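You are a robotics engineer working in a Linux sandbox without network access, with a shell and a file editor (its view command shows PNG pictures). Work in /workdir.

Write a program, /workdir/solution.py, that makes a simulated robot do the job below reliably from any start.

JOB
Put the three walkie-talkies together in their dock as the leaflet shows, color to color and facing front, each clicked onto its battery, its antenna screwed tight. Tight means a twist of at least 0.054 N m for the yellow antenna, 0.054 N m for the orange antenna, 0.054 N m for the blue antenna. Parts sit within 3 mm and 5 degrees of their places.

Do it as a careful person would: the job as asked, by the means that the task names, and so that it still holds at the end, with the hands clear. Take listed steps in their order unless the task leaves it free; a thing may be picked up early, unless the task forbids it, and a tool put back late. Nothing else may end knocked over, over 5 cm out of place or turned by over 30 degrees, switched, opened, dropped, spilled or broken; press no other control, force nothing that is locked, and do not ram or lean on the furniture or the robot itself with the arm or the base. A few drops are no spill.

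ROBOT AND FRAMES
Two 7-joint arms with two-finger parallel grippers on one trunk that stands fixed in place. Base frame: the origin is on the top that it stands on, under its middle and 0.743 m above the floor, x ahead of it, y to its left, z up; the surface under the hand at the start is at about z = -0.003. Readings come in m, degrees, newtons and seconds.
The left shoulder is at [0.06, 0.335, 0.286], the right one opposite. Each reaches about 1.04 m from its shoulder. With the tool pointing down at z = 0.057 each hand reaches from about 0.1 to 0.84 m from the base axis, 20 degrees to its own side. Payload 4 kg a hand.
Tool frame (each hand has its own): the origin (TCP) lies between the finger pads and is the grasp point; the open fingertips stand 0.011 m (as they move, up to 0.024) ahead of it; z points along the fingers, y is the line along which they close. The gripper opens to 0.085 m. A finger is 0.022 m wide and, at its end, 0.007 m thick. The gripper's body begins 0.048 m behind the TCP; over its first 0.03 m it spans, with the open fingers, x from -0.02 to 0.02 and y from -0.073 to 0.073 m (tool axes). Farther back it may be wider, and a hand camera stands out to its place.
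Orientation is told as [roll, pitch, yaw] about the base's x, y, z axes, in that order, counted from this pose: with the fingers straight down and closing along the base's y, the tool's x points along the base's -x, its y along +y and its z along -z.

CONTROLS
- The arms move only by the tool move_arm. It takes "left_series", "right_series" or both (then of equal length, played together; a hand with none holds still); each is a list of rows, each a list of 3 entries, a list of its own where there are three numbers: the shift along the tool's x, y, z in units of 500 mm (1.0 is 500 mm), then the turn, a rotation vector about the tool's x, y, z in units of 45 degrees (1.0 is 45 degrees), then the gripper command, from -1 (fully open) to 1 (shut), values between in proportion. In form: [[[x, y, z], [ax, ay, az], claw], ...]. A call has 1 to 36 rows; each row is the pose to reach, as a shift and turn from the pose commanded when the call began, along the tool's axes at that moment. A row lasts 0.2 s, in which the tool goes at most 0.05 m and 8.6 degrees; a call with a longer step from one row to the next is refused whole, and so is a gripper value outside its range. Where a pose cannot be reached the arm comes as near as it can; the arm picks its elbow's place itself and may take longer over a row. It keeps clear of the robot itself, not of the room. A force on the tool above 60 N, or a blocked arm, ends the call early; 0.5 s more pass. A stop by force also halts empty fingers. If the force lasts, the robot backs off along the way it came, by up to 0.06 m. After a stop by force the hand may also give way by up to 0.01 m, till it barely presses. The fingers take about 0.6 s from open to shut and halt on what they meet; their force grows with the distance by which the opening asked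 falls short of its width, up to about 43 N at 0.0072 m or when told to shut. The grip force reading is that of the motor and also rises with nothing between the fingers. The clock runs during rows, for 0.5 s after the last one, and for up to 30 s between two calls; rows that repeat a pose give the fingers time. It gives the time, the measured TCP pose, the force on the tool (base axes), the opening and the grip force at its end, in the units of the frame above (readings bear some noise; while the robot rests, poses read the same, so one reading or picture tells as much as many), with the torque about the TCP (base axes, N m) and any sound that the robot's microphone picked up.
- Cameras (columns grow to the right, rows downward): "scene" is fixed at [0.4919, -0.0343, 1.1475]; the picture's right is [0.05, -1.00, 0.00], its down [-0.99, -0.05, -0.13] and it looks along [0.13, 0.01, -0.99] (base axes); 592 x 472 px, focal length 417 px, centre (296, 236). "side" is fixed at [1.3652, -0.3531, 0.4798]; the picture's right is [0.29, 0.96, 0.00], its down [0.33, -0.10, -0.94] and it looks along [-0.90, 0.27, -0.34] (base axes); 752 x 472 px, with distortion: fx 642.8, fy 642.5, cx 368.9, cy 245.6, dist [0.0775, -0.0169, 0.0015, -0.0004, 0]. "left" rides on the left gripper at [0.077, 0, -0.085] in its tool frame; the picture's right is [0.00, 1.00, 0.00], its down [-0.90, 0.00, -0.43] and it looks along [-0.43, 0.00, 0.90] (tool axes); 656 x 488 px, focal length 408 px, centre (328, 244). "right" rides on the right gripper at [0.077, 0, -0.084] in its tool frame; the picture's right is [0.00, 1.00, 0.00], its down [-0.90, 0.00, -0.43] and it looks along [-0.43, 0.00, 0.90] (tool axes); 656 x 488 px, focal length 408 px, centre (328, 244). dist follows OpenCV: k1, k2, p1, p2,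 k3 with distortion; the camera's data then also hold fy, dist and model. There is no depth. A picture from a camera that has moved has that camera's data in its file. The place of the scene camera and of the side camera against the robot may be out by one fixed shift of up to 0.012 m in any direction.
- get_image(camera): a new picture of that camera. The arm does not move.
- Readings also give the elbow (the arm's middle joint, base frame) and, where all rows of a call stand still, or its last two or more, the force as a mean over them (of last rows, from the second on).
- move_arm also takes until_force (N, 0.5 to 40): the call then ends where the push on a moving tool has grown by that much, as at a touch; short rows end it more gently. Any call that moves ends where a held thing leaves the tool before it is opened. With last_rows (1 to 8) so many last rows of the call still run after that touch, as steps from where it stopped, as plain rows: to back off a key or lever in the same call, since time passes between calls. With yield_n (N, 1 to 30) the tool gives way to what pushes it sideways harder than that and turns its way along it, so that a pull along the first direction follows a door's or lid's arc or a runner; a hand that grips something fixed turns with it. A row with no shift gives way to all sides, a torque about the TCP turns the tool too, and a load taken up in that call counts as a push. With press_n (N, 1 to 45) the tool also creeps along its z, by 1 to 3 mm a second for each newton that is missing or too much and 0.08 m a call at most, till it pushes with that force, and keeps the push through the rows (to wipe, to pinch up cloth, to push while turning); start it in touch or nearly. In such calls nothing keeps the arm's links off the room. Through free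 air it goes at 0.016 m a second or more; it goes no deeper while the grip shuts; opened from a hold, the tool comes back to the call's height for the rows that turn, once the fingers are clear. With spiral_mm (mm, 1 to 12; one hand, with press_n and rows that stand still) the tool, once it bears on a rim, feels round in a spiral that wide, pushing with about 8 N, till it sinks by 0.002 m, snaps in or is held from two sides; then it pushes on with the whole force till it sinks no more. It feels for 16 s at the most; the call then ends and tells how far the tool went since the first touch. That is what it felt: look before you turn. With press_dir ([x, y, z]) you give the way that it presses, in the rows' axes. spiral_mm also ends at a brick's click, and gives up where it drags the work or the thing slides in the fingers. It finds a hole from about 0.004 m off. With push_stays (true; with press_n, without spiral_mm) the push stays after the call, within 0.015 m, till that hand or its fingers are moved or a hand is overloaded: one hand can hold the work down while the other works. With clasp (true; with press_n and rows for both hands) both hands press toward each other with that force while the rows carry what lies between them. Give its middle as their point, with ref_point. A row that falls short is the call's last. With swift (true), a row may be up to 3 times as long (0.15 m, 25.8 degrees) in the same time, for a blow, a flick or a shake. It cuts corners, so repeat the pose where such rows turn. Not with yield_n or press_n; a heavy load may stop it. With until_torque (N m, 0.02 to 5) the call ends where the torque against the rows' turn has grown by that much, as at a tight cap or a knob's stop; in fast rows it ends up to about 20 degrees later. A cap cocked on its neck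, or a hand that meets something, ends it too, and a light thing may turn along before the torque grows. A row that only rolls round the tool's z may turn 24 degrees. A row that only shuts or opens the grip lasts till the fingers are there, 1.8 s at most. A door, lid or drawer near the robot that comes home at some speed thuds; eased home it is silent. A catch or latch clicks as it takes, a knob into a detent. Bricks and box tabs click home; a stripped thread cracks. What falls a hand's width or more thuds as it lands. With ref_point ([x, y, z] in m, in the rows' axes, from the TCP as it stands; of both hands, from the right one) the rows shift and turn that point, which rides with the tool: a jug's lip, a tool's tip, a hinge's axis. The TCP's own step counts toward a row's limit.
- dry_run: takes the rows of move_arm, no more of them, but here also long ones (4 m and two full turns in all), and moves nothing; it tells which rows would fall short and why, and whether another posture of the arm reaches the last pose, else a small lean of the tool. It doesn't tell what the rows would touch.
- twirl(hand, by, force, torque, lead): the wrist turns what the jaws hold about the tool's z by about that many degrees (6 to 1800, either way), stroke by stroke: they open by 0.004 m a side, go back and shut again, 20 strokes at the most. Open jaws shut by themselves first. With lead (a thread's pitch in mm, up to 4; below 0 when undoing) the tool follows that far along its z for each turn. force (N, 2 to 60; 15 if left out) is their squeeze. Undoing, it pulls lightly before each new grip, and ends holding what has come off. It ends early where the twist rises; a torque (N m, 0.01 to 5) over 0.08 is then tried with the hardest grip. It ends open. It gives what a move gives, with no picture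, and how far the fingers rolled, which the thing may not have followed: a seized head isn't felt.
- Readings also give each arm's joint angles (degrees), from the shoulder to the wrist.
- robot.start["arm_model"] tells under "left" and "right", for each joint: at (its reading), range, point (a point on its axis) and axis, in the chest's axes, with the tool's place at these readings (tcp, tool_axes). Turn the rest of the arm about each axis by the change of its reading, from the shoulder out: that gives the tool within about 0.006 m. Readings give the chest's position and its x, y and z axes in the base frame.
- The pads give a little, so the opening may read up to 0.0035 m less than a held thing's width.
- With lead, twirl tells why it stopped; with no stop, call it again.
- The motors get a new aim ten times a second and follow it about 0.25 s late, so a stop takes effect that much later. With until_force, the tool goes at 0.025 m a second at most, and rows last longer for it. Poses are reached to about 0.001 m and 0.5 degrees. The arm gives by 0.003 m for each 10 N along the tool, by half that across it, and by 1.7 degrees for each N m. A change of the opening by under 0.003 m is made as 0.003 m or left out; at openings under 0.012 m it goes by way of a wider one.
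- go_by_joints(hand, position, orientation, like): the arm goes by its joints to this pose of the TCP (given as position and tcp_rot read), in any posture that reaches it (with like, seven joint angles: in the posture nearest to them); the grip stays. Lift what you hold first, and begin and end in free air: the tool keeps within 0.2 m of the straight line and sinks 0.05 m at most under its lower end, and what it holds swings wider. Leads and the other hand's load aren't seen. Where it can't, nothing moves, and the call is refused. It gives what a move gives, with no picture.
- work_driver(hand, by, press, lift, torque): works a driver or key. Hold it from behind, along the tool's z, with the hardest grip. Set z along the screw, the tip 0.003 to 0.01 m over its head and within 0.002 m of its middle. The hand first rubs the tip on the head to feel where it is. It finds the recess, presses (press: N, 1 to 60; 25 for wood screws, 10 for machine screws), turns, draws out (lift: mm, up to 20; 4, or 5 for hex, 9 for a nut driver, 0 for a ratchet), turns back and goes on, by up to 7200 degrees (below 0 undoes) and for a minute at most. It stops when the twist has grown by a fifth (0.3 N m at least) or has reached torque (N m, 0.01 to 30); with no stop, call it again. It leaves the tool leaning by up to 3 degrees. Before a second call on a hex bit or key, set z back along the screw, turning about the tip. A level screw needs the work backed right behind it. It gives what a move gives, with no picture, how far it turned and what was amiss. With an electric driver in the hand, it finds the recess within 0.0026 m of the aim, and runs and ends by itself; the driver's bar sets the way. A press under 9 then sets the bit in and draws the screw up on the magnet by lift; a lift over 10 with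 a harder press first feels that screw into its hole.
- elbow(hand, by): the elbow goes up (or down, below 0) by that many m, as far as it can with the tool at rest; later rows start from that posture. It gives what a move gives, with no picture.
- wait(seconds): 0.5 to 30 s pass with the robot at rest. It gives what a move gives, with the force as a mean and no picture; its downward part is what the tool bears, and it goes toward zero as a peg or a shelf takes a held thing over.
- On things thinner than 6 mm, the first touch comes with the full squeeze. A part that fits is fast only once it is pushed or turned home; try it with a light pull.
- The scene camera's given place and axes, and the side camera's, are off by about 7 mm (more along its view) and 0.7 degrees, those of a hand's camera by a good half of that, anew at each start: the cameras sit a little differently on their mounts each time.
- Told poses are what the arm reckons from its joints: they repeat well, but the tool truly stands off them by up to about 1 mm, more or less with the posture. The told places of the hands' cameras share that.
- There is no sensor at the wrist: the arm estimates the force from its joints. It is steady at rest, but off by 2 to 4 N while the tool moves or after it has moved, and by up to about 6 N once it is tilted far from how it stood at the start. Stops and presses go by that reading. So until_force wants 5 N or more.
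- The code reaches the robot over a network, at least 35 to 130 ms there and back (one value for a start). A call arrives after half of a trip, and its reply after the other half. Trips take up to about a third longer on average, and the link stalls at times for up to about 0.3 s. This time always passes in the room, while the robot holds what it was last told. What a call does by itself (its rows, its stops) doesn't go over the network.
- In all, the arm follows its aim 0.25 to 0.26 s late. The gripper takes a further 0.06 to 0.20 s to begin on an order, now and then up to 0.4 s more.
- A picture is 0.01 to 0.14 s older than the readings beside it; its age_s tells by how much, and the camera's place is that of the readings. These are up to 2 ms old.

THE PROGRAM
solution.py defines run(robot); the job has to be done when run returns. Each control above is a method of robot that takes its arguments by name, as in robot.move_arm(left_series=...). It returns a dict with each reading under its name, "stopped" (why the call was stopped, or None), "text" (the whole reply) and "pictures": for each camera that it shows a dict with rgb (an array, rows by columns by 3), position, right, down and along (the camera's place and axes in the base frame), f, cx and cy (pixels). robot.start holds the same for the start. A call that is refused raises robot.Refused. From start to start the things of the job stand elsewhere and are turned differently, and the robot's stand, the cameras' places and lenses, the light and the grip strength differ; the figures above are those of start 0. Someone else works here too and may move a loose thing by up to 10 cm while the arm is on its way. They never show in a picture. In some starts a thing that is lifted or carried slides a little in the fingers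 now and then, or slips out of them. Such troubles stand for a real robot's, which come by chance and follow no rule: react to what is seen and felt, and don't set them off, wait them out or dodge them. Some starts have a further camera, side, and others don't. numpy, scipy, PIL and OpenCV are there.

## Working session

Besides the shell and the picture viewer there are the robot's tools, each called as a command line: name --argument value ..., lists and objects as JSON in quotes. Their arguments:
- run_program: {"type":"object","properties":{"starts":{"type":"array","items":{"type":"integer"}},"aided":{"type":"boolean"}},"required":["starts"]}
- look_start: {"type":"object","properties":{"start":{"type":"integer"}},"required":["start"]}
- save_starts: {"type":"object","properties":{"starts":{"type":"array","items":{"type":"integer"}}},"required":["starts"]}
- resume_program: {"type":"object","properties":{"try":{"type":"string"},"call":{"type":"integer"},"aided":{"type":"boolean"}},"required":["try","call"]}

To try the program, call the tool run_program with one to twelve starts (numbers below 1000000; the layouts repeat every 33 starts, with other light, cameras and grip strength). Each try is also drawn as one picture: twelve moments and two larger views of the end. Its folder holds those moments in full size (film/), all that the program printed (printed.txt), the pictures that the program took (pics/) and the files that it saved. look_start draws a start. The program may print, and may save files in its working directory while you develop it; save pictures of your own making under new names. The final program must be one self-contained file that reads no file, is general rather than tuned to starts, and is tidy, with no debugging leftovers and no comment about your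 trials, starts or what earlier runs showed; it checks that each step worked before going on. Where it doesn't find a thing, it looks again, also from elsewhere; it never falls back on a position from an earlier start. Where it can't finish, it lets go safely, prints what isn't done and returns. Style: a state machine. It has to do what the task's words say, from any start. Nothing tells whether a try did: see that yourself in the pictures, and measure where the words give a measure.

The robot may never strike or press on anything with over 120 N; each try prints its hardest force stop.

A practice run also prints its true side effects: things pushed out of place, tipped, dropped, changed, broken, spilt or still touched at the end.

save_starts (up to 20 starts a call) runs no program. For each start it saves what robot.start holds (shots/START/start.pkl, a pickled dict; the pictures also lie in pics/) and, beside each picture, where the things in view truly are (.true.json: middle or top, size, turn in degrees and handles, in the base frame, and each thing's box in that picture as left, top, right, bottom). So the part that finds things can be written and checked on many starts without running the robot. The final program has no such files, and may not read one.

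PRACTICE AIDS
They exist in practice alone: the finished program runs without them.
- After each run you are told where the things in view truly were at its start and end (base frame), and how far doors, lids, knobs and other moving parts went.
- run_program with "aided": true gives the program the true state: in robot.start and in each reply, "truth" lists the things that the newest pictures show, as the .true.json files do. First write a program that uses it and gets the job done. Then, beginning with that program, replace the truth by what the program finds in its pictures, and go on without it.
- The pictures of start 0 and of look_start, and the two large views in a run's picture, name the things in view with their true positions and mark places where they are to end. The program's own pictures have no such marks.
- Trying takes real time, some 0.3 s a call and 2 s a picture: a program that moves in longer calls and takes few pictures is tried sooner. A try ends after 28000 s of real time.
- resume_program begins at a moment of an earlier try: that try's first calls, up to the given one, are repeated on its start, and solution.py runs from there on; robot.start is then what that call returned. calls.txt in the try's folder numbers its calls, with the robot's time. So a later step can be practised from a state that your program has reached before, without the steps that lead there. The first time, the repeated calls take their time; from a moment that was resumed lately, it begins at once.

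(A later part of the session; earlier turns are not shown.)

```bash
cd /workdir && cat dev/src/80_job.py
```

```text
# ---------------------------------------------------------------- the job

State = Enum("State", "CLEAR_VIEW FIND_DOCK FIND_LEAFLET CALIBRATE SURVEY CHOOSE SEARCH PLAN EXAMINE "
                      "PICK SET_DOWN INSERT CLICK SCREW CHECK RECOVER PUT_AWAY INSPECT WITHDRAW DONE")

FASTENING = {"battery": State.CHECK, "radio": State.CLICK, "antenna": State.SCREW}
# Wrist roll, distance and lean of the views of the dock that show how a hand's camera is mounted.
CALIBRATION_VIEWS = ((100, 0.28, (0, 0, 0)), (50, 0.21, (15, 0, 0)), (0, 0.26, (0, 22, 0)),
                     (-50, 0.21, (-15, 0, 0)), (-100, 0.19, (0, 0, 0)))
# By how much area of labels and knobs one way round has to suit a part better than the others.
SURE_MARGIN = 70e-6
# How far above its seat a part meets the rim, and how far it rests before it is fastened.
RIM = {"battery": POCKET_DEPTH, "radio": PLUG_HEIGHT, "antenna": 0.009}
FIRST_REST = {"battery": 0.0, "radio": 0.0015, "antenna": 0.002}
AIMS = ((0, 0), (0, 0), (0.002, 0), (-0.002, 0), (0, 0.002), (0, -0.002))
# Where along a radio's top the fingertips press, and the hand's lean and yaw in degrees.
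PRESSES, PRESSES_BESIDE_ANTENNA = ((-0.002, 0, 0), (-0.002, 0, 180)), ((0.004, 10, 0),)
PRESS_SPREAD, CLICK_FORCE, CLICKS = 0.014, 50, {"snap", "click"}
# The fingers slip on a tight antenna; in a long stroke they would lever the radio off its battery.
FREE_RUN, LIGHT_GRIP, FULL_GRIP = THREAD_TURNS * 2 * np.pi - 15 * DEG, 0.009, 0.0
SHORT_STROKES = list(itertools.product([LIGHT_GRIP] * 3 + [FULL_GRIP] * 4, (24, 12, 28, 16, 20)))
# Tight is 0.054 N m; the rest allows for the error of the arm's estimate.
SURE_TWIST = 0.095
# A part is given up when its setbacks add up to this; a grave one counts more.
MOST_SETBACKS, GRAVE = 10, 3


def listing(keys):
    return ", ".join(str(key) for key in PARTS if key in keys)


class Job:
    """The state machine: each state is the method of its name, which returns the next state.

    A part's usual round is CHOOSE, PLAN, PICK, INSERT, CLICK or SCREW, CHECK. A state that finds
    that its step did not work raises a Setback, which leads by way of RECOVER back to CHOOSE.
    """

    def __init__(self, robot):
        self.robot, self.hands = robot, Hands(robot)
        self.scene = self.hands.scene
        self.arms, self.key, self.hop = [], None, None
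        self.finished, self.abandoned = set(), set()
        self.setbacks, self.turned, self.grasps_tried = Counter(), Counter(), defaultdict(list)

    def run(self):
        state = State.CLEAR_VIEW
        while state is not State.DONE:
            try:
                state = getattr(self, state.name.lower())()
            except (Setback, self.robot.Refused) as setback:
                print(f"{state.name.lower()}: {setback}")
                state = self.after_setback(state, setback)
        missing = set(PARTS) - self.finished
        print(f"Not done: {listing(missing)}." if missing else "All three walkie-talkies are assembled.")

    def after_setback(self, state, setback):
        if state is State.WITHDRAW:
            return State.DONE
        self.count_setback(1)
        if self.setbacks[self.key] > MOST_SETBACKS + GRAVE:
            return State.WITHDRAW
        return State.FIND_DOCK if isinstance(setback, DockMoved) else State.RECOVER

    def count_setback(self, weight):
        self.setbacks[self.key] += weight
        if self.setbacks[self.key] >= MOST_SETBACKS:
            self.abandoned.add(self.key)

    def observe(self, target, distance, dislike=None):
        view = self.hands.look(target, distance, self.arms, dislike=dislike)
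        if view:
            self.scene.notice(view)
        return view

    # -- getting to know the scene

    def clear_view(self):
        """Take both hands out of the fixed cameras' way."""
        self.hands.park_both()
        return State.FIND_DOCK

    def find_dock(self):
        """Look with a hand camera where the fixed cameras hint at the dock, then all over the table."""
        scene, arms = self.scene, self.arms or self.hands.arms
        cameras = [name for name in self.robot.start["pictures"] if name in ("scene", "side")]
        hints = [spot_dock(self.hands.photo(name), scene.seated) for name in cameras]
        places = [dock.middle for _, dock in sorted(hints, key=lambda hint: -hint[0])]
        places += [np.array([x, y, 0]) for x in (0.45, 0.75, 0.2) for y in (0, 0.35, -0.35)]
        if self.arms:
            places = [scene.dock.middle] + [p for p in places if np.linalg.norm(p - scene.dock.middle) < 0.3]
        for place in places:
            for distance in (0.36 if self.arms else 0.5, 0.45):
                view = self.hands.look(place, distance, arms)
                score, dock = spot_dock(view, scene.seated) if view else (0, None)
                if score > 0.4:
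                    if scene.accept_dock(view, dock):
                        return State.CHOOSE if self.arms else State.FIND_LEAFLET
                    place = dock.middle
        print("The dock was not found.")
        return State.WITHDRAW

    def find_leaflet(self):
        """Find the standing leaflet in pairs of views; until then the hands stay higher than it."""
        scene, points = self.scene, np.zeros((0, 3))
        if not any(len(roll_range(scene, arm, scene.dock.middle + Z * 0.15)) for arm in self.hands.arms):
            print("The dock stands too far away for a hand to get over it.")
            return State.WITHDRAW
        places = [scene.beside_dock(x, y) for y in (0.12, 0.3, -0.2) for x in (-0.25, 0.25)]
        for _ in range(6):
            place = places.pop(0)
            views = [self.hands.look(place + side * scene.dock.pose[:3, 0], 0.5, self.hands.arms)
                     for side in (0.035, -0.035)]
            if all(views):
                points = np.vstack([points, common_points(*views)])
            seen_before = scene.leaflet
            scene.leaflet, doubt = spot_leaflet(points, scene.level)
            if scene.leaflet and (doubt < 0.06 or seen_before):
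                scene.fence_leaflet(doubt)
                break
            if scene.leaflet:
                places.insert(0, scene.leaflet.pose[:3, 3] + Z * 0.03)
        scene.headroom = OVER_PARTS
        return State.CALIBRATE

    def calibrate(self):
        """Fit the dock and each hand camera's mounting and white to views from all round."""
        dock, self.arms = self.scene.dock, []
        for arm in self.hands.working_arm_first():
            way_round = np.copysign(DEG, arm.posture(arm.pose).roll)
            views = [self.hands.look(dock.pose[:3, 3], distance, [arm], lean,
                                     lambda poses: 3 * np.abs(arm.posture(poses).roll - roll * way_round))
                     for roll, distance, lean in CALIBRATION_VIEWS]
            if calibrate_camera(arm, [view for view in views if view], dock):
                self.arms.append(arm)
        if not self.arms:
            raise DockMoved("neither hand gets good views of the dock")
        return State.SURVEY

    def survey(self):
        """Look for the parts round the dock."""
        places = [self.scene.beside_dock(x, y) for x, y in ((-0.29, -0.05), (0, 0.08), (0.29, -0.05))]
        for place in sorted(places, key=lambda place: np.linalg.norm(place - self.hands.arm.shoulder)):
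            self.observe(place, 0.36)
        return State.CHOOSE

    # -- deciding on a part

    def due(self):
        """The parts still to be done in the leaflet's present step."""
        ready = [key for key in PARTS if key not in self.finished | self.abandoned
                 and (key not in BENEATH or BENEATH[key] in self.finished)]
        return [key for key in ready if key.kind == ready[0].kind]

    def choose(self):
        """Finish what is begun, then look for what is missing, and only then take up a new part."""
        scene = self.scene
        if scene.held:
            return State.PUT_AWAY if self.key in self.abandoned else State.PLAN
        if not self.due():
            return State.INSPECT
        unfastened = [key for key in self.due() if key in scene.seated]
        if unfastened:
            self.key = unfastened[0]
            return FASTENING[self.key.kind]
        missing = [key for key in PARTS if key not in {*scene.loose, *scene.seated, *self.abandoned}]
        if missing:
            self.key = missing[0]
            return State.SEARCH
        return State.PLAN

    def search(self):
        """Look where the part or its like was last seen, then ever farther round the dock."""
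        scene = self.scene
        seen = sorted(scene.last_seen, key=lambda key: (key != self.key, key.kind != self.key.kind))
        start = np.r_[scene.last_seen[seen[0]][:2], scene.level + 0.03] if seen else scene.dock.middle
        places = [scene.beside_dock(x, y) for x in (-0.44, -0.22, 0, 0.22, 0.44) for y in (-0.15, 0.05, 0.25)]
        places.sort(key=lambda place: np.linalg.norm(place - start))
        for place in [start, start, *places]:
            facing = self.hands.arm.pose[:3, 0]
            view = self.observe(place, 0.33, lambda poses: np.abs(poses[:, :3, 0] @ facing))
            if view and self.key not in scene.loose and scene.sees_seated(view, self.key):
                scene.seated.add(self.key)
            if self.key in {*scene.loose, *scene.seated}:
                return State.CHOOSE
        print(f"The {self.key} is nowhere to be seen.")
        self.abandoned.add(self.key)
        return State.CHOOSE

    def plan(self):
        """Settle on the handiest of the parts due, for a far seat rather than a near one."""
        scene = self.scene
        parts = [scene.held] if scene.held else [scene.loose[key] for key in self.due()]
        hops = list(filter(None, (first_hop(scene, self.arms, part, self.surcharge) for part in parts)))
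        if not hops and scene.held:
            return State.PUT_AWAY
        if not hops:
            self.key = parts[-1].key
            del scene.loose[self.key]
            self.count_setback(GRAVE)
            raise Setback(f"no hand can get at the {self.key}")
        source = parts[-1].middle
        self.hop = min(hops, key=lambda h: h.cost - 3 * np.linalg.norm(scene.in_seat(h.key).middle - source))
        self.key = self.hop.key
        if scene.held:
            return self.placing()
        return State.PICK if self.knows_front() else State.EXAMINE

    def surcharge(self, key, arm, grasp):
        """A held part keeps its grasp; else a change of arm and grasps used before cost extra."""
        if self.scene.held:
            return 0 if arm is self.hop.arm and grasp.name == self.hop.grasp.name else np.inf
        tried = self.grasps_tried[key, arm]
        return 0.5 * (arm is not self.hands.arm) + 0.4 * len(tried) + 1.2 * tried.count(grasp.name)

    def knows_front(self):
        votes = self.scene.loose[self.key].votes
        return self.key.kind == "antenna" or votes[0] - votes[1:].max() > SURE_MARGIN

    def placing(self):
        return State.INSERT if self.hop.stop is None else State.SET_DOWN

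    def examine(self):
        """Look from several sides until it is plain which way round the part is."""
        for angle in (0, 50, -50, 90):
            part = self.scene.loose[self.key]
            side = turn(Z * angle * DEG)[:3, :3] @ part.pose[:3, 1 if part.pose[2, 2] > 0.7 else 0]
            self.observe(part.middle, 0.21, lambda poses: -3 * np.abs(poses[:, :3, 0] @ side))
            if self.key not in self.scene.loose or self.knows_front():
                return State.CHOOSE
        del self.scene.loose[self.key]
        raise Setback(f"can't tell the front of the {self.key} from its back")

    # -- bringing it to its seat

    def pick(self):
        """Go to the stand-off, make sure that the part is still there, and take it."""
        _, key, arm, grasp, _ = self.hop
        planned = self.scene.loose[key].pose
        self.grasps_tried[key, arm].append(grasp.name)
        arm.asked_opening = grasp.width + FINGER_PLAY
        if not self.hands.travel(arm, planned @ grasp.pose @ shift(-Z * STAND_OFF)):
            raise Setback(f"the {arm.side} hand finds no way to the {key}")
        self.scene.notice(self.hands.photo(), expected=key)
        part = self.scene.loose.get(key)
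        if part is None or np.any(np.greater(gap(planned, part.pose), (0.008, 8 * DEG))):
            self.grasps_tried[key, arm].pop()
            raise Setback(f"the {key} is not where it was")
        self.hands.take(part, grasp)
        return self.placing()

    def set_down(self):
        """Put the part on the table, to be taken with another grasp or by the other hand."""
        part, stop, hover = self.scene.held, self.hop.stop, 0.025
        if not self.hands.carry_over(stop, hover) or abs(self.hands.lower_onto(stop, hover)) > 0.009:
            self.scene.bad_spots.append(Block(stop, part.core, part.core))
            raise Setback(f"the {part} can't be set down at the place chosen")
        self.hands.let_go()
        self.scene.loose[self.key] = part
        self.hands.arm.back_off()
        self.scene.notice(self.hands.photo(), expected=self.key)
        self.count_setback(0.5)
        return State.CHOOSE

    def handiest_spin(self, antenna):
        """The turn about its stud at which the antenna is best put on, with the wrist wound back."""
        arm, grasp = self.hop.arm, self.hop.grasp
        spins = np.array([turn(Z * yaw * DEG) for yaw in range(0, 360, 10)])
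        seats = self.scene.in_seat(antenna.key).pose @ spins
        costs = hold_costs(self.scene, [arm], antenna, seats, [grasp]).ravel()
        return spins[np.argmin(costs + np.abs(arm.posture(seats @ grasp.pose).roll + 70 * DEG))]

    def insert(self):
        """Aim by sight from just over the seat, and let go only once the part has sunk in."""
        hands, scene, part = self.hands, self.scene, self.scene.held
        spin = self.handiest_spin(part) if part.kind == "antenna" else np.eye(4)
        hover = RIM[part.kind] + 0.011

        def seat():
            return scene.in_seat(self.key).pose @ spin

        for aim in AIMS if hands.carry_over(seat(), hover + 0.04) else ():
            hands.move([hands.hand_for(seat(), hover)] * 2, stride=0.015)
            view = hands.photo()
            scene.notice(view)
            if not hands.holds_squarely():
                break
            if self.key in BENEATH:
                scene.sees_seated(view, BENEATH[self.key])
            proud = hands.lower_onto(shift(scene.dock.pose[:3, :2] @ aim) @ seat(), hover)
            if abs(proud - FIRST_REST[part.kind]) < 0.003 or (part.kind == "antenna" and hands.has_caught()):
                hands.let_go()
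                scene.seated.add(self.key)
                self.turned[self.key] = 0
                return FASTENING[part.kind]
            rise = seat()[2, 3] + hover + 0.004 - part.pose[2, 3]
            hands.move([shift(Z * rise) @ hands.arm.pose], stride=0.01)
        print(f"The {part} does not get into its seat; it is set down and taken anew.")
        self.count_setback(GRAVE)
        return State.PUT_AWAY

    # -- fastening it

    def click(self):
        """Press ever harder on the radio's top, a fingertip either side of knob and stud, till it clicks."""
        hands, radio = self.hands, self.scene.in_seat(self.key)
        hands.arm.back_off(0.05)
        presses = PRESSES_BESIDE_ANTENNA if Key("antenna", radio.colour) in self.scene.seated else PRESSES
        tips = [shift([x, 0, RADIO_HEIGHT + 0.011 * lean * DEG]) @ turn(Y * lean * DEG) @ turn(Z * yaw * DEG)
                @ TOOL_DOWN @ shift(-Z * fingertip_lead(PRESS_SPREAD)) for x, lean, yaw in presses]
        _, arm, tip = min(((arm.strain(radio.pose @ tip) + gap(arm.pose, radio.pose @ tip)[1] / 3
                            + (arm is not hands.arm), arm, tip) for arm in self.arms for tip in tips),
                          key=lambda option: option[0])
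        arm.asked_opening = PRESS_SPREAD
        if not hands.travel(arm, shift(Z * 0.02) @ radio.pose @ tip):
            raise Setback(f"no hand gets over the {radio}")
        self.confirm_seated()
        top = self.scene.in_seat(self.key).pose @ tip
        arm.heard.clear()
        if not arm.feel_toward(shift(-Z * 0.008) @ top) or gap(arm.pose, top)[0] > 0.005:
            raise Setback(f"the top of the {radio} is not at its height")
        for _ in range(24):
            if arm.heard & CLICKS or arm.force[2] > CLICK_FORCE:
                break
            if not arm.follow([shift(-Z * 0.002) @ arm.pose]):
                break
        if not arm.heard & CLICKS:
            self.count_setback(GRAVE)
            raise Setback(f"the {radio} was not heard to click")
        return State.CHECK

    def screw(self):
        """Run the antenna down its thread in long strokes, then go on in short ones until it holds."""
        hands, antenna = self.hands, self.scene.in_seat(self.key)
        point = (antenna.pose @ grasps_of(antenna)[0].pose)[:3, 3]
        arm, sweep = max(((arm, roll_range(self.scene, arm, point, self.key)) for arm in self.arms),
                         key=lambda option: len(option[1]) + 6 * (option[0] is hands.arm))
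        if len(sweep) < 4:
            raise Setback(f"no hand has room to turn the {antenna}")
        if gap(arm.pose, sweep[0])[0] > 0.015 or arm.pose[2, 2] > -0.9:
            hands.arm.back_off()
            arm.asked_opening = ANTENNA_WIDTH + FINGER_PLAY
            if not hands.travel(arm, shift(Z * STAND_OFF) @ sweep[0]):
                raise Setback(f"no hand gets over the {antenna}")
            self.confirm_seated()
        start = shift(self.scene.in_seat(self.key).middle - antenna.middle) @ sweep[0]
        while self.turned[self.key] < FREE_RUN:
            angle = np.clip(FREE_RUN - self.turned[self.key], 10 * DEG, (len(sweep) - 1) * 10 * DEG)
            self.turned[self.key] += angle
            hands.stroke(start, angle, LIGHT_GRIP)
        twists = []
        for opening, angle in SHORT_STROKES:
            twists.append(hands.stroke(start, angle * DEG, opening))
            if sum(twists[-5:]) / 5 > SURE_TWIST:
                print(f"The {antenna} holds a twist of {np.mean(twists[-5:]):.2f} N m.")
                return State.CHECK
        self.count_setback(GRAVE)
        raise Setback(f"the {antenna} does not get tight")

    def confirm_seated(self):
        view = self.hands.photo()
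        self.scene.notice(view)
        if self.scene.sees_seated(view, self.key) is False:
            self.scene.seated.remove(self.key)
            raise Setback(f"the {self.key} is not in its seat")

    def check(self):
        """Back off and see that the part stays in its seat."""
        arm = self.hands.arm
        arm.back_off(0.08)
        if "pop" in arm.heard:
            print(f"The {self.key.colour} radio has come off its battery.")
            self.finished.discard(Key("radio", self.key.colour))
        arm.heard.clear()
        self.confirm_seated()
        self.finished.add(self.key)
        return State.CHOOSE

    # -- setbacks and the end

    def recover(self):
        """Get clear of what the hand was at."""
        arm = self.hands.arm
        if self.scene.held:
            self.hands.move([shift(Z * 0.03) @ arm.pose], stride=0.01)
        elif clearance(arm.pose, hand_balls(arm.opening), self.scene.blocks()) < 0.008:
            if arm.asked_opening < arm.opening - 0.002:
                self.hands.let_go()
            arm.back_off()
        return State.CHOOSE if self.arms else State.FIND_DOCK

    def put_away(self):
        """Find a place on the table for the held part."""
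        scene, part = self.scene, self.scene.held
        stops = np.array([resting(part, face, yaw * DEG, spot, scene.level) for face in FACES
                          for spot in scene.free_spots(part.middle) for yaw in range(0, 360, 30)])
        costs = hold_costs(scene, [self.hop.arm], part, stops.reshape(-1, 4, 4), [self.hop.grasp])
        if np.isinf(costs).all():
            raise Setback(f"there is no place to set the {part} down")
        self.hop = self.hop._replace(stop=stops[costs.argmin()])
        return State.SET_DOWN

    def inspect(self):
        """Look at the whole dock from its front."""
        self.key, dock = None, self.scene.dock
        view = self.observe(dock.middle + Z * 0.1, 0.32, lambda poses: 2 * poses[:, :3, 0] @ dock.pose[:3, 1])
        amiss = {key for key in self.finished if view and self.scene.sees_seated(view, key) is False}
        if amiss:
            self.finished -= amiss
            raise Setback(f"not in place: {listing(amiss)}")
        return State.WITHDRAW

    def withdraw(self):
        """Let go of anything still held and take both hands aside."""
        if self.scene.held:
            self.hands.put_down_here()
        self.hands.park_both()
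        return State.DONE


def run(robot):
    Job(robot).run()
```

```bash
cd /workdir && cat dev/off.py && cat dev/hook.py && ls runs/025_start168 | head -50 && ls runs/025_start168/pics | wc -l
```

```text
# offline helpers: from off import *
import sys,glob,types; sys.path.insert(0,'/workdir/dev')
src=''.join(open(f).read() for f in sorted(glob.glob('/workdir/dev/src/*.py')))
import tempfile; _d=tempfile.mkdtemp(); open(_d+'/sol_off.py','w').write(src); sys.path.insert(0,_d)
import sol_off as S
from sol_off import *
from data import *; from mont import mont
np.set_printoptions(precision=2,suppress=True,linewidth=170)
def views_of(L,A=None):
    A=A or {s:types.SimpleNamespace(lens_error=np.eye(4),white=np.ones(3,np.float32),side=s,calibrated=False) for s in('left','right')}
    for l in L:
        a=A.get(l['cam'])
        if a: a.pose=l['tool']; a.opening=l['opening']; a.lens_error=l.get('lens',a.lens_error)
        l['v']=View(l['pic'],a)
    return A
def true_thing(T,name):
    t=T[name]; P=shift(t['centre'])@turn(Z*t['yaw']*DEG)
    if 'dock' in name: return Thing('dock',None,P@shift(Z*.021))
    col,k=name.split(); k='radio' if k.startswith('walk') else k
    if t['tilt']>45: P=P@turn(X*np.pi/2)
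    th=Thing(k,col,P@shift(-Z*t['size'][2]/2))
    if k=='antenna' and th.pose[2,3]<0.02 and t['tilt']<10: th.sunk_to=th.pose[2,3]+0.012
    return th
NAMES=[f'{c} {k}' for k in('battery','walkie-talkie','antenna') for c in COLOURS]
def overlay(v,things,z=1,crop=None):
    im=np.uint8(np.clip(v.rgb*255,0,255)); im=cv2.resize(im,None,fx=z,fy=z,interpolation=cv2.INTER_CUBIC)
    c,_=cv2.findContours(v.fingers,cv2.RETR_LIST,cv2.CHAIN_APPROX_SIMPLE); cv2.drawContours(im,[k*z for k in c],-1,(255,0,255),1)
    for t in things:
        p,n,_,_=edge_points(v,t,[o for o in things if o is not t])
        for q in v.project(apply(t.pose,p)): cv2.circle(im,tuple(np.round((q+.5)*z-.5).astype(int).tolist()),1,(0,255,0),-1)
    if crop is not None:
        c=((v.project(crop[0])+.5)*z).astype(int); r=crop[1]*z; im=cv2.getRectSubPix(im,(2*r,2*r),(float(c[0]),float(c[1])))
    return im
def calib(L,A):
    out={}
    for s in A:
        V=[l for l in L if l['cam']==s and l['tag']=='cal']
        if len(V)<3: continue
        d=true_thing(V[0]['T'],'walkie-talkie dock'); p0=d.pose.copy()
        q=refine(d,[l['v'] for l in V],[],[.01,.01,.01,0,0,.05],(16,8,4,3),lens_leeway=[.003,.003,.004,.006,.006,.006])
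        out[s]=(d,np.mean([grade(l['v'],d,[]) for l in V]),step_of(between(p0,d.pose)))
    return out
def prepared(r):
    """log with calibrated, white-balanced views"""
    L=load(r); A=views_of(L); C=calib(L,A)
    for s in C:
        l=[l for l in L if l['cam']==s and l['tag']=='cal'][0]; f,n=stencil(l['v'],C[s][0]); w=np.median(l['v'].rgb[(f=='grey')[n]],0)*[1.03,1,.97]; A[s].white=np.float32(w/w.mean())
    views_of(L,A); return L,A,C
def perr(p,t):
    if p is None: return 'none'
    d=(p.middle-t.middle)*1000
    a=np.arccos(np.clip(p.pose[:3,2]@t.pose[:3,2],-1,1)) if p.kind=='antenna' else gap(p.pose,t.pose)[1]
    return '%.1f,%.1f,%.0f'%(np.hypot(*d[:2]),d[2],a/DEG)+('XXX' if np.linalg.norm(d)>8 or a>.2 else '')

def true_leaflet(T):
    t=T['walkie-talkie leaflet']; return Thing('leaflet',None,shift(t['centre'])@turn(Z*t['yaw']*DEG)@shift([0,-.1,-.1325]))

# ---- replay of views saved by the hook
import json,os,pickle
def _thing(t):
    if not t: return None
    th=Thing(*t[:4]); th.votes=t[4]; return th
def _arm(d):
    a=Arm.__new__(Arm); a.__dict__.update(d); a.heard=set(); return a
def _scene(d,arms):
    s=Scene(arms); s.dock,s.leaflet,s.held=_thing(d['dock']),_thing(d['leaflet']),_thing(d['held']); s.in_hand=d['in_hand']
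    s.loose={t.key:t for t in map(_thing,d['loose'])}; s.seated=d['seated']; s.table_tint=d['tint']; s.headroom=d.get('headroom',0.112)
    s.fixtures=[Block(p,-h,h) for p,h in d['fix']]
    for a in arms: a.fence=s.fixtures[3:]
    s.holders={k:Block(p,-h,h) for k,(p,h) in d.get('holders',{}).items()}
    if d['bare'] is not None: s.bare=np.unpackbits(d['bare'])[:MAP_CELLS**2].reshape(MAP_CELLS,-1)>0
    return s
def rundir(r): return r if os.path.isdir(r) else sorted(glob.glob('/workdir/runs/'+r))[-1]
def picfile(r,n):
    r=rundir(r); calls=[int(l.split()[0]) for l in open(r+'/calls.txt') if 'get_image' in l]
    files=[f for f in sorted(glob.glob(r+'/pics/*.png'),key=lambda f:int(os.path.basename(f).split('_')[0])) if not os.path.basename(f).startswith('000')]
    return [f for f in files if 'left' in os.path.basename(f) or 'right' in os.path.basename(f)][views_in(r).index(n)]
def replay(r,n):
    """scene (before the photo was noticed), view, truth"""
    r=rundir(r); d=pickle.load(open(r+'/view%03d.pkl'%n,'rb')); f=picfile(r,n)
    pic=json.load(open(f[:-3]+'json')); pic['rgb']=cv2.imread(f)[...,::-1].copy()
    a=_arm(d['arm']); return _scene(d['scene'],[a]),View(pic,a),d.get('truth')
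def views_in(r): return sorted(int(os.path.basename(f)[4:-4]) for f in glob.glob(rundir(r)+'/view*.pkl'))
def state(r,n):
    d=pickle.load(open(rundir(r)+'/state%03d.pkl'%n,'rb')); arms=[_arm(a) for a in d['arms']]
    return _scene(d['scene'],arms),arms
def show(ims,cols=2,name='m'):
    h=max(i.shape[0] for i in ims); w=max(i.shape[1] for i in ims); ims=[np.pad(i,((0,h-i.shape[0]),(0,w-i.shape[1]),(0,0))) for i in ims]
    while len(ims)%cols: ims.append(ims[0]*0)
    cv2.imwrite('/workdir/dev/%s.png'%name,np.vstack([np.hstack(ims[i:i+cols]) for i in range(0,len(ims),cols)])[...,::-1])
def with_inland(s):
    top = cv2.morphologyEx(np.uint8(s.bare), cv2.MORPH_OPEN, np.ones((9, 9), np.uint8)); cv2.fillConvexPoly(top, cv2.convexHull(cv2.findNonZero(top)), 1)
    s.inland = cv2.distanceTransform(top, cv2.DIST_L2, 5) * CELL; s.fence=s.fixtures[3:]; return s
def states_in(r): return sorted(int(os.path.basename(f)[5:-4]) for f in glob.glob(rundir(r)+'/state*.pkl'))
def fake_hands(s,arms):
    """Hands whose arms just go where they are told; h.ways collects the ways"""
    h=Hands.__new__(Hands); h.arms,h.arm,h.scene,h.ways,h.grip_width=arms,arms[0],s,[],0
    for a in arms:
        def follow(c,a=a,**k):
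            h.ways.append(np.array([a.pose,*c])); a.pose=c[-1]; p=a.posture(a.pose); a.joints=np.array([p.heading,0,0,0,0,0,a.roll_sign*p.roll]); return True
        a.follow=follow; a.can_follow=lambda w:True; a.raise_elbow=a.unwind=lambda:None
    return h
def nm(k): return 'walkie-talkie dock' if k[0]=='dock' else f"{k[1]} {'walkie-talkie' if k[0]=='radio' else k[0]}"
def terr(th,T): return (apply(th.pose,np.array([[0,0,{'battery':.033,'radio':.046,'antenna':.0375,'dock':-.021}[th.kind]]]))[0]-T[nm(th.key)]['centre'])*1000
def runs(*pats): return sorted(r for p in pats for r in glob.glob('/workdir/runs/'+p) if os.path.exists(r+'/dbg.txt'))


# ---------------------------------------------------------------- DEV HOOK
import builtins, pickle, time, traceback
_FAKE=False; _rng=[None]
_f=open('dbg.txt','w'); _T={}; _now=[0]; _pic=[0]; _t0=time.time()
np.set_printoptions(precision=1,suppress=True,linewidth=200)
def dbg(*a): builtins.print('%.0f'%_now[0],*a,file=_f,flush=True)
def print(*a): builtins.print(*a); dbg('PRINT',*a)
def _true(key):
    return _T.get('walkie-talkie dock' if key[0]=='dock' else f"{key[1]} {'walkie-talkie' if key[0]=='radio' else key[0]}")
def _err(th):
    t=_true(th.key)
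    if not t: return ''
    h={'battery':.033,'radio':.046,'antenna':.0375,'dock':-.021}[th.kind]
    c=apply(th.pose,np.array([[0,0,h]]))[0]
    return 'err%s yaw %.0f tilt %.0f/%.0f'%((c-t['centre'])*1000,0 if th.kind=='antenna' else wrap(bearing(th.pose[:3,0])-t['yaw']*DEG)/DEG,np.arccos(np.clip(th.pose[2,2],-1,1))/DEG,t['tilt'])
class _Robot:
    def __init__(s,r): s.r=r; s.start=r.start; s.Refused=r.Refused; s.n=0
    def __getattr__(s,name):
        def call(**k):
            s.n+=1; o=getattr(s.r,name)(**k); _now[0]=o.get('time_s',_now[0])
            for t in o.get('truth') or []: _T[t['name']]=t
            if name=='get_image':
                _pic[0]=s.n
            elif name=='dry_run':
                if 'short' in o['text']: dbg('   dry',o['text'][:260])
            else:
                h=k.get('hand') or ('left' if 'left_series' in k else 'right')
                dbg('   .',s.n,name[:5],h[0],len(k.get(h+'_series',[])),np.array(o[h+'_position'])*1000,'j',np.round(o[h+'_joint angles']).astype(int),'F',o[h+'_contact_force'],'Mz',o[h+'_moment'][2],'op',o[h+'_opening'],o[h+'_grip_force'],'STOP '+o['stopped'][:70] if o['stopped'] else '','HEARD '+str(o['heard']) if o.get('heard') else '')
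            return o
        return call
def _wrap(owner,name,after):
    f=getattr(owner,name) if owner else globals()[name]
    def g(*a,**k):
        t=time.process_time(); r=f(*a,**k); after(r,time.process_time()-t,*a,**k); return r
    setattr(owner,name,g) if owner else globals().__setitem__(name,g)
def _state(name):
    f=getattr(Job,name)
    def g(j):
        _J[0]=j; dbg('==',name.upper(),*(j.key or ()))
        if _FAKE and _rng[0] is None: _rng[0]=np.random.default_rng(int(abs(j.robot.start['left_position'][0])*1e4))
        if _FAKE and name in('pick','insert') and _rng[0].random()<(0.25 if name=='pick' else 0.3*(j.key[0]=='battery')):
            th=j.scene.loose[j.key] if name=='pick' else j.scene.dock; a=_rng[0].random()*6.28; d=_rng[0].uniform(.02,.1); m=th.middle
            th.pose=shift(m+[d*np.cos(a),d*np.sin(a),0])@turn(Z*_rng[0].uniform(-.35,.35))@shift(-m)@th.pose; dbg('FAKE',th.key,round(d,3))
            if name=='pick': j.scene.last_seen[j.key]=th.middle
        if name=='plan':
            r=[a.robot for a in j.hands.arms]
            for a in j.hands.arms: a.robot=None
            pickle.dump(_plain(j),open('state%03d.pkl'%r[0].n,'wb'))
            for a in j.hands.arms: a.robot=r[0]
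        return f(j)
    setattr(Job,name,g)
def _th(t): return t and (t.kind,t.colour,t.pose,t.sunk_to,t.votes)
def _sc(s,bare=True): return dict(dock=_th(s.dock),leaflet=_th(s.leaflet),held=_th(s.held),in_hand=s.in_hand,loose=[_th(t) for t in s.loose.values()],seated=set(map(tuple,s.seated)),fix=[(b.pose,b.half) for b in s.fixtures],bare=np.packbits(s.bare) if bare else None,tint=s.table_tint,headroom=s.headroom,holders={tuple(k):(b.pose,b.half) for k,b in s.holders.items()})
def _plain(j): return dict(scene=_sc(j.scene),arms=[dict(a.__dict__,fence=[]) for a in j.hands.arms],cal=[a.side for a in j.arms],active=j.hands.arm.side)
for _s in State:
    if _s is not State.DONE: _state(_s.name.lower())
def _photo(v,dt,h,camera=None):
    if not camera: pickle.dump(dict(scene=_sc(h.scene,False),arm={k:x for k,x in h.arm.__dict__.items() if k not in('robot','fence')},truth=dict(_T)),open('view%03d.pkl'%_pic[0],'wb'))
_wrap(Hands,'photo',_photo)
_notice=Scene.notice
def _n(s,v,expected=None):
    before=dict(s.loose); d0=s.dock; ih=s.in_hand; t=time.process_time()
    if s.held: prior=_err(s.held)
    try: _notice(s,v,expected)
    finally:
        o=s.things(s.dock.key)
        dbg(' pic',_pic[0],'%.1fs'%(time.process_time()-t),'dock %s sh %.2f g %.2f'%(s.dock is not d0,share_in_view(v,s.dock,o),grade(v,s.dock,o)),_err(s.dock))
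        if s.held: dbg('  held g %.2f'%grade(v,s.held,s.things(s.held.key)),'moved',step_of(between(ih,s.in_hand))*[1e3,1e3,1e3,57,57,57],_err(s.held),'prior',prior)
        for k in before:
            if k not in s.loose: dbg('  LOST',*k,'%.2f'%grade(v,before[k],s.things(k)),_err(before[k]))
        for k,p in s.loose.items():
            if before.get(k) is not p or k==expected: dbg('  NEW' if before.get(k) is not p else '  exp',p,'g %.2f m %.0f'%(grade(v,p,s.things(k)),(p.votes[0]-p.votes[1:].max())*1e6),_err(p))
Scene.notice=_n
_wrap(None,'first_hop',lambda h,dt,s,arms,p,*a: dbg(' plan %.1fs'%dt,p,h and ('%.2f'%h.cost,h.arm.side,h.grasp.name[:2],h.stop is not None and (h.stop[:3,3]*1000,round(h.stop[2,2])))))
_wrap(None,'calibrate_camera',lambda r,dt,a,V,d: dbg(' calib',a.side,len(V),step_of(a.lens_error)*[1e3,1e3,1e3,57,57,57],[round(grade(v,d,[]),2).item() for v in V],_err(d)))
_wrap(None,'spot_leaflet',lambda r,dt,P,l: dbg(' leaflet',len(P),r[0] and r[0].pose[:3,3]*1000,r[1]))
_wrap(None,'spot_dock',lambda r,dt,v,s: dbg(' spot_dock',_pic[0],'%.2f'%r[0],r[1].pose[:2,3]*1000))
_wrap(Scene,'accept_dock',lambda r,dt,s,v,d: dbg(' accept',r,s.dock and ('%.2f'%grade(v,s.dock,s.things(d.key)),_err(s.dock))))
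_wrap(Scene,'sees_seated',lambda r,dt,s,v,k: dbg(' is_seated',*k,r,'sh %.2f g %.2f'%(share_in_view(v,s.in_seat(k),s.things(k)),grade(v,s.in_seat(k),s.things(k))),_err(s.in_seat(k))))
_wrap(Hands,'lower_onto',lambda r,dt,*a: dbg(' proud %.1f'%(r*1000)))
_J=[None]
_wrap(Hands,'stroke',lambda r,dt,h,s,a,q: dbg(' stroke %.0f twist %.2f'%(a/DEG,r),*[(t['centre'][2],t['yaw'],t['tilt']) for t in (_true(_J[0].key),_true(('radio',_J[0].key[1]))) if t]))
_wrap(Hands,'travel',lambda r,dt,h,a,g: r or dbg(' NO TRAVEL',a.side,g[:3,3]*1000,np.array(a.posture(g))*[1e3,57.3,57.3,57.3,57.3,57.3],'%.1fs'%dt))
def run(robot):
    try: Job(_Robot(robot)).run()
    except Exception: dbg(traceback.format_exc()); raise
    finally: builtins.print('sim %.0f real %.0f cpu %.0f'%(_now[0],time.time()-_t0,time.process_time()))
calls.txt
dbg.txt
film
film.png
pics
printed.txt
solution.py
state065.pkl
state068.pkl
state152.pkl
state172.pkl
state191.pkl
state221.pkl
state239.pkl
state256.pkl
state310.pkl
state345.pkl
state410.pkl
view011.pkl
view014.pkl
view017.pkl
view020.pkl
view023.pkl
view026.pkl
view029.pkl
view032.pkl
view038.pkl
view041.pkl
view044.pkl
view047.pkl
view050.pkl
view053.pkl
view056.pkl
view062.pkl
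view065.pkl
view068.pkl
view071.pkl
view083.pkl
view086.pkl
view089.pkl
view092.pkl
view097.pkl
view100.pkl
view103.pkl
view106.pkl
view109.pkl
view112.pkl
view115.pkl
view118.pkl
view121.pkl
182
```

```bash
cd /workdir && grep -n "" runs/025_start168/dbg.txt | sed -n 1,140p | cut -c1-220
```

```text
1:0 == CLEAR_VIEW
2:7    . 2 move_ l 31 [275.7 707.3 385.4] j [-44  17  24  73  -7  91  92] F [-1.3, 0.5, 1.1] Mz 0.2 op 0.0853 0.1  
3:8    . 3 elbow r 0 [ 466.5 -412.5  308.8] j [  25   19   51   90  -15   79 -153] F [0.3, -0.6, -0.2] Mz -0.06 op 0.0853 0.2  
4:13    . 5 move_ r 18 [ 278.3 -706.7  386. ] j [-28  20  49  73 -15  93 -72] F [-0.2, 0.7, 0.6] Mz 0.07 op 0.0853 0.0  
5:13 == FIND_DOCK
6:13  spot_dock 6 0.98 [445. -15.]
7:13  spot_dock 7 0.92 [455. -60.]
8:21    . 9 move_ r 36 [ 488.5 -363.6  395. ] j [-1 16  6 71 -1 93 28] F [1.1, -1.9, 1.9] Mz -0.1 op 0.0853 0.0  
9:29    . 10 move_ r 34 [342.3 -14.7 404.4] j [ 25  18 -35  70  10  95 123] F [1.3, 0.4, 0.3] Mz 0.03 op 0.0853 0.1  
10:29  spot_dock 11 1.00 [435. -45.]
11:29  accept True ('0.90', 'err[-2.9 -2.9 -2.8] yaw -0 tilt 0/0')
12:29 == FIND_LEAFLET
13:32    . 13 move_ r 12 [ 449.  -198.8  414. ] j [  6  14 -18  71   5  95  97] F [1.2, 0.2, 1.2] Mz -0.04 op 0.0853 0.1  
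14:34    . 16 move_ r 5 [ 496.8 -248.5  412.6] j [  0  19 -16  64   5  97 105] F [-1.0, -0.2, 0.7] Mz 0.07 op 0.0853 0.2  
15:34  leaflet 259 [ 513.3 -390.7   -2.8] 0.008264225604584952
16:34 == CALIBRATE
17:37    . 19 move_ r 12 [425.5 -31.2 217.2] j [ 25  29 -21  88  11  66  86] F [0.8, 0.1, 0.9] Mz 0.02 op 0.0853 0.1  
18:40    . 22 move_ r 10 [470.7 -56.8 147.6] j [22 41 -9 79 -5 71 47] F [0.4, -0.2, 1.0] Mz 0.18 op 0.0853 0.0  
19:43    . 25 move_ r 11 [410.3 -78.9 193.4] j [ 29  12  -4 121 -10  26  22] F [0.1, 0.4, -2.3] Mz -0.09 op 0.0853 0.1  
20:46    . 28 move_ r 12 [440.2 -18.2 147.6] j [ 56  41  18  80   0  70 -41] F [0.7, -1.5, 2.4] Mz -0.01 op 0.0853 0.0  
21:49    . 31 move_ r 10 [437.3 -39.  133. ] j [ 56  35  28  96 -20  55 -80] F [1.2, -0.9, 1.0] Mz 0.04 op 0.0853 0.0  
22:49  calib right 5 [-1.5  3.5  0.1 -0.   0.4 -0.1] [0.96, 0.95, 0.97, 0.93, 0.96] err[-0.6 -0.6 -1. ] yaw -0 tilt 0/0
23:56    . 34 move_ r 33 [ 276.3 -706.6  385.3] j [-22  22  61  74 -20  94 -67] F [1.5, 0.3, 0.8] Mz -0.1 op 0.0853 0.0  
24:64    . 36 move_ l 36 [481.6  55.6 249. ] j [ 23  30 -16  78   8  73  93] F [0.0, 0.5, 1.6] Mz 0.18 op 0.0853 0.0  
25:66    . 37 move_ l 7 [424.1 -58.2 221.6] j [ 35  36 -21  75  13  72  94] F [0.1, 1.9, 2.1] Mz 0.13 op 0.0853 0.0  
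26:68    . 40 move_ l 8 [418.2 -36.  149.9] j [ 49  29  -2 101  16  38  42] F [-0.5, 1.2, 2.0] Mz 0.23 op 0.0853 0.1  
27:71    . 43 move_ l 11 [413.4 -12.3 194.4] j [ 48  19   5 112  -4  28   5] F [-1.6, 2.4, 0.6] Mz 0.13 op 0.0853 0.1  
28:74    . 46 move_ l 10 [434.7 -15.6 149.3] j [ 47  30  15 102 -26  41 -31] F [0.5, 1.6, 1.2] Mz 0.21 op 0.0853 0.0  
29:77    . 49 move_ l 9 [439.4 -51.5 133.8] j [ 64  43  32  82 -24  62 -87] F [-1.2, 0.6, 2.0] Mz 0.04 op 0.0853 0.1  
30:77  calib left 5 [-2.9 -2.1 -3.5  0.  -0.2 -0. ] [0.91, 0.92, 0.97, 0.93, 0.95] err[-0.   0.7 -0. ] yaw -0 tilt 0/0
31:77 == SURVEY
32:81    . 52 move_ l 15 [310.  249.8 284.4] j [ 62  -7  40 116   5  69 -84] F [-0.1, 0.5, 0.8] Mz 0.13 op 0.0853 0.0  
33:81  pic 53 1.3s dock False sh 0.64 g 0.75 err[-0.   0.7 -0. ] yaw -0 tilt 0/0
34:81   NEW yellow radio g 0.78 m 70 err[-0.8 -0.8 -0.1] yaw -1 tilt 90/90
35:81   NEW orange radio g 0.96 m 87 err[-0.3 -0.2 -0.3] yaw -0 tilt 90/90
36:81   NEW blue radio g 0.84 m 136 err[-0.3 -0.1  0.1] yaw -1 tilt 0/0
37:86    . 55 move_ l 14 [410.6 -52.6 284.3] j [ 67  32  35  71 -18  82 -93] F [-0.3, 0.9, 1.6] Mz 0.13 op 0.0853 0.2  
38:86  pic 56 1.2s dock True sh 1.01 g 0.96 err[ 0.2  0.7 -0. ] yaw -0 tilt 0/0
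39:86   NEW orange battery g 0.91 m 0 err[ 0.3 -0.8 -0.5] yaw -0 tilt 0/0
40:95    . 58 move_ l 36 [276.6 706.7 385.7] j [-20  24  65  74 -22  96 -65] F [0.4, 3.5, 2.2] Mz 0.15 op 0.0853 0.1  
41:97    . 59 elbow r 0 [ 276.1 -706.8  385.5] j [-38  18  32  73  -9  92 -77] F [1.4, 1.0, -1.5] Mz 0.01 op 0.0853 0.0  
42:103    . 61 move_ r 30 [ 653.6 -266.4  285.8] j [  12   42   14   49   -9   90 -121] F [0.2, -1.4, 1.4] Mz 0.07 op 0.0853 0.2  
43:103  pic 62 1.5s dock False sh 0.59 g 0.79 err[ 0.2  0.7 -0. ] yaw -0 tilt 0/0
44:103   NEW yellow antenna g 0.79 m 0 err[-1.6 -1.7  0.5] yaw 0 tilt 0/0
45:103   NEW orange antenna g 0.75 m 0 err[-1.5 -1.9  0.5] yaw 0 tilt 0/0
46:103   NEW blue battery g 0.73 m 86 err[-1.4 -1.4 -0.2] yaw 1 tilt 0/0
47:103   NEW blue antenna g 0.79 m 0 err[-1.6 -0.9  0.5] yaw 0 tilt 0/0
48:103 == CHOOSE
49:103 == SEARCH battery yellow
50:109    . 64 move_ r 14 [ 620.1 -251.5  254.8] j [  4  38  -7  62   4  80 -41] F [0.8, 0.3, -0.1] Mz 0.11 op 0.0853 0.1  
51:109  pic 65 1.0s dock True sh 1.00 g 0.92 err[-0.6 -0.3 -0. ] yaw -0 tilt 0/0
52:109   NEW yellow battery g 0.76 m 0 err[-0.  -0.9 -0.3] yaw 0 tilt 0/0
53:109 == CHOOSE battery yellow
54:109 == PLAN battery yellow
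55:109  plan 1.0s yellow battery ('0.32', 'right', (0, 0), False)
56:109  plan 0.9s orange battery ('0.32', 'right', (0, 0), False)
57:109  plan 0.9s blue battery ('0.69', 'right', (0, 0), False)
58:109 == EXAMINE battery orange
59:115    . 67 move_ r 10 [ 584.3 -232.7  144.8] j [ -1  40 -20  82  15  60   8] F [0.5, -0.8, 1.3] Mz 0.06 op 0.0853 0.0  
60:115  pic 68 0.3s dock False sh 0.31 g 0.89 err[-0.6 -0.3 -0. ] yaw -0 tilt 0/0
61:115 == CHOOSE battery orange
62:115 == PLAN battery orange
63:115  plan 1.0s yellow battery ('0.32', 'right', (0, 0), False)
64:115  plan 1.0s orange battery ('0.32', 'right', (0, 0), False)
65:115  plan 1.0s blue battery ('0.69', 'right', (0, 0), False)
66:115 == PICK battery orange
67:122    . 70 move_ r 14 [ 585.8 -230.3  131.4] j [ 12  40   2  83  -2  58 -67] F [0.1, -0.2, 0.0] Mz 0.0 op 0.0416 0.0  
68:122  pic 71 0.6s dock False sh 0.52 g 0.88 err[-0.6 -0.3 -0. ] yaw -0 tilt 0/0
69:122   LOST battery yellow 0.48 err[-0.4 -0.8 -1. ] yaw 0 tilt 0/0
70:122   exp orange battery g 0.92 m 170 err[-0.6 -1.  -0.7] yaw 0 tilt 0/0
71:124    . 72 move_ r 1 [ 585.6 -230.8  127. ] j [ 12  40   2  82  -2  58 -67] F [0.5, -1.7, 0.8] Mz -0.01 op 0.0416 0.2  
72:127    . 73 move_ r 14 [ 585.1 -231.    61.2] j [ 12  46   2  86  -2  48 -67] F [0.8, 0.0, 0.5] Mz 0.14 op 0.0416 0.1  
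73:128    . 74 move_ r 1 [ 585.  -231.    61.3] j [ 12  46   2  86  -2  48 -67] F [0.6, -0.1, 0.5] Mz 0.13 op 0.0321 38.8  
74:130    . 75 move_ r 4 [ 584.8 -231.    86. ] j [ 12  43   2  85  -2  52 -67] F [0.9, -1.2, -2.2] Mz -0.16 op 0.0321 39.4  
75:130 == INSERT battery orange
76:133    . 77 move_ r 12 [482.1 -76.1 126. ] j [ 31  35   1  93  -1  52 -79] F [0.9, -0.3, 0.6] Mz 0.01 op 0.016 39.0 STOP stopped in row 9 (right hand): the held thing left the tool; the comma 
77:134    . 78 move_ r 26 [483.  -76.3 125.9] j [ 31  35   1  92  -1  52 -79] F [-0.5, -0.6, 1.9] Mz 0.01 op 0.016 39.0 STOP stopped in row 2 (right hand): the force on the tool changed by as muc 
78:135    . 79 move_ r 1 [482.3 -77.2 126. ] j [ 31  35   1  93  -1  52 -79] F [0.6, -0.7, 0.6] Mz -0.06 op 0.0272 0.1  
79:136    . 80 move_ r 5 [482.4 -77.5 196.2] j [ 31  30   1  87  -1  62 -79] F [-0.1, -1.2, -0.9] Mz -0.07 op 0.0272 0.0  
80:136 PRINT insert: the orange battery slipped out of the grasp
81:136 == RECOVER battery orange
82:136 == CHOOSE battery orange
83:136 == SEARCH battery yellow
84:141    . 82 move_ r 22 [ 619.1 -210.1  254.3] j [  23   39   23   62  -15   82 -137] F [1.1, -0.5, 0.2] Mz 0.0 op 0.0853 0.0  
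85:141  pic 83 1.2s dock False sh 0.54 g 0.73 err[-0.6 -0.3 -0. ] yaw -0 tilt 0/0
86:141   NEW yellow battery g 0.79 m 195 err[-0.4 -0.9 -0.4] yaw -0 tilt 0/0
87:141 == CHOOSE battery yellow
88:141 == SEARCH battery orange
89:146    . 85 move_ r 14 [ 509.9 -105.2  255. ] j [ 28  29   2  78  -1  73 -70] F [0.5, -2.0, -0.2] Mz -0.14 op 0.0853 0.0  
90:146  pic 86 0.4s dock True sh 1.01 g 0.84 err[-0.4 -0.6 -0. ] yaw -0 tilt 0/0
91:146  is_seated battery orange False sh 1.03 g 0.34 err[-48.4  41.4 -28. ] yaw 2 tilt 0/0
92:150    . 88 move_ r 14 [511.8 -47.5 254.5] j [ 22  34 -18  70  10  77   6] F [1.3, -2.0, -1.8] Mz -0.02 op 0.0853 0.0  
93:150  pic 89 0.4s dock True sh 1.01 g 0.86 err[-0.2 -0.5 -0. ] yaw -0 tilt 0/0
94:150  is_seated battery orange False sh 1.03 g 0.28 err[-48.2  41.5 -28. ] yaw 2 tilt 0/0
95:154    . 91 move_ r 14 [379. -49. 257.] j [ 10  25 -45  92  18  70  76] F [1.2, -0.6, 0.2] Mz -0.02 op 0.0853 0.1  
96:154  pic 92 0.1s dock False sh 1.01 g 0.87 err[-0.2 -0.5 -0. ] yaw -0 tilt 0/0
97:154 PRINT search: the dock is not where it was
98:154 == FIND_DOCK battery orange
99:154  spot_dock 93 0.85 [450. -10.]
100:154  spot_dock 94 0.68 [780. 625.]
101:157    . 96 move_ r 5 [408.6  -8.1 273.7] j [ 16  30 -43  81  21  77  75] F [0.1, -1.8, -1.2] Mz 0.02 op 0.0853 0.1  
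102:157  spot_dock 97 0.88 [450. -50.]
103:157  accept True ('0.88', 'err[ 0.  -0.7 -0. ] yaw 0 tilt 0/0')
104:157 == CHOOSE battery orange
105:157 == SEARCH battery orange
106:160    . 99 move_ r 13 [511.6 -47.2 255.1] j [ 22  34 -19  70  11  77   5] F [-1.1, -1.4, -0.5] Mz 0.07 op 0.0853 0.1  
107:160  pic 100 0.3s dock True sh 1.01 g 0.85 err[-0.1 -0.6 -0. ] yaw -0 tilt 0/0
108:160  is_seated battery orange False sh 1.03 g 0.28 err[-48.1  41.4 -28. ] yaw 2 tilt 0/0
109:164    . 102 move_ r 14 [ 510.8 -105.2  254.6] j [ 28  28   3  78  -2  73 -70] F [1.7, 0.4, -0.2] Mz -0.04 op 0.0853 0.1  
110:164  pic 103 0.3s dock True sh 1.01 g 0.84 err[-0.5 -0.7 -0. ] yaw -0 tilt 0/0
111:164  is_seated battery orange False sh 1.04 g 0.34 err[-48.5  41.3 -28. ] yaw 2 tilt 0/0
112:168    . 105 move_ r 14 [437.2 -49.7 256.6] j [ 24  26 -19  84   9  71   1] F [1.6, 0.1, -0.5] Mz -0.1 op 0.0853 0.1  
113:168  pic 106 0.2s dock True sh 1.01 g 0.87 err[-0.3 -0.5 -0. ] yaw -0 tilt 0/0
114:168  is_seated battery orange False sh 1.03 g 0.29 err[-48.3  41.5 -28. ] yaw 2 tilt 0/0
115:172    . 108 move_ r 15 [526.4  86.3 257.2] j [ 30  52 -36  42  27  92  81] F [0.4, -1.7, -0.6] Mz -0.04 op 0.0853 0.1  
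116:172  pic 109 0.3s dock True sh 0.94 g 0.86 err[ 0.3 -0.6 -0. ] yaw -0 tilt 0/0
117:172  is_seated battery orange False sh 1.03 g 0.31 err[-47.7  41.4 -28. ] yaw 2 tilt 0/0
118:176    . 111 move_ r 13 [ 588.1 -211.1  257.6] j [  2  35 -20  68  12  78  24] F [0.2, -0.6, -1.2] Mz -0.06 op 0.0853 0.1  
119:176  pic 112 0.2s dock False sh 0.57 g 0.73 err[ 0.3 -0.6 -0. ] yaw -0 tilt 0/0
120:176  is_seated battery orange False sh 0.58 g 0.41 err[-47.7  41.4 -28. ] yaw 2 tilt 0/0
121:180    . 114 move_ r 15 [ 678.9 -152.2  252.6] j [ 16  38   1  64  -2  63 -60] F [0.8, 0.1, -1.3] Mz -0.09 op 0.0853 0.0  
122:180  pic 115 0.3s dock False sh 0.37 g 0.62 err[ 0.3 -0.6 -0. ] yaw -0 tilt 0/0
123:180  is_seated battery orange False sh 0.59 g 0.38 err[-47.7  41.4 -28. ] yaw 2 tilt 0/0
124:184    . 117 move_ r 18 [ 290.5 -185.6  256.6] j [ 10  -1 -21 118   0  63  14] F [1.3, -0.3, -0.5] Mz -0.04 op 0.0853 0.1  
125:184  pic 118 0.8s dock False sh 0.00 g 0.00 err[ 0.3 -0.6 -0. ] yaw -0 tilt 0/0
126:184  is_seated battery orange None sh 0.00 g 0.00 err[-47.7  41.4 -28. ] yaw 2 tilt 0/0
127:189    . 120 move_ r 16 [231.6 110.7 257.4] j [ 40  32 -47  83  24  75  46] F [1.5, -1.2, -1.8] Mz -0.08 op 0.0853 0.0  
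128:189  pic 121 0.4s dock True sh 0.97 g 0.86 err[ 1.6 -1.5 -0. ] yaw 0 tilt 0/0
129:189  is_seated battery orange False sh 1.04 g 0.15 err[-46.4  40.5 -28. ] yaw 2 tilt 0/0
130:193    . 123 move_ r 14 [368.9 197.8 256.6] j [ 42  54 -56  46  42  95 131] F [-1.3, -0.6, -0.1] Mz -0.04 op 0.0853 0.1  
131:193  pic 124 0.1s dock False sh 0.35 g 0.88 err[ 1.6 -1.5 -0. ] yaw 0 tilt 0/0
132:193  is_seated battery orange None sh 0.02 g 0.00 err[-46.4  40.5 -28. ] yaw 2 tilt 0/0
133:196    . 125 elbow r 0 [368.8 197.5 256.9] j [ 56  46 -10  48   7  88 147] F [1.6, -1.2, -0.7] Mz 0.04 op 0.0853 0.0  
134:200    . 127 move_ r 17 [ 413.7 -335.1  256.9] j [ 17   9  21 107  -4  65  96] F [0.3, 0.8, 0.4] Mz 0.01 op 0.0853 0.1  
135:200  pic 128 0.3s dock False sh 0.00 g 0.00 err[ 1.6 -1.5 -0. ] yaw 0 tilt 0/0
136:200  is_seated battery orange None sh 0.00 g 0.00 err[-46.4  40.5 -28. ] yaw 2 tilt 0/0
137:206    . 130 move_ r 24 [152.7 -54.7 255.6] j [ 84   1  13 116   0  64 -71] F [0.2, -0.9, -0.9] Mz 0.07 op 0.0853 0.2  
138:206  pic 131 1.5s dock False sh 0.00 g 0.00 err[ 1.6 -1.5 -0. ] yaw 0 tilt 0/0
139:206  is_seated battery orange None sh 0.00 g 0.00 err[-46.4  40.5 -28. ] yaw 2 tilt 0/0
140:216    . 133 move_ r 36 [ 709.2 -360.   254. ] j [ 0 53 12 32 -9 96 96] F [-0.2, 0.0, -1.7] Mz 0.01 op 0.0853 0.0  
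```

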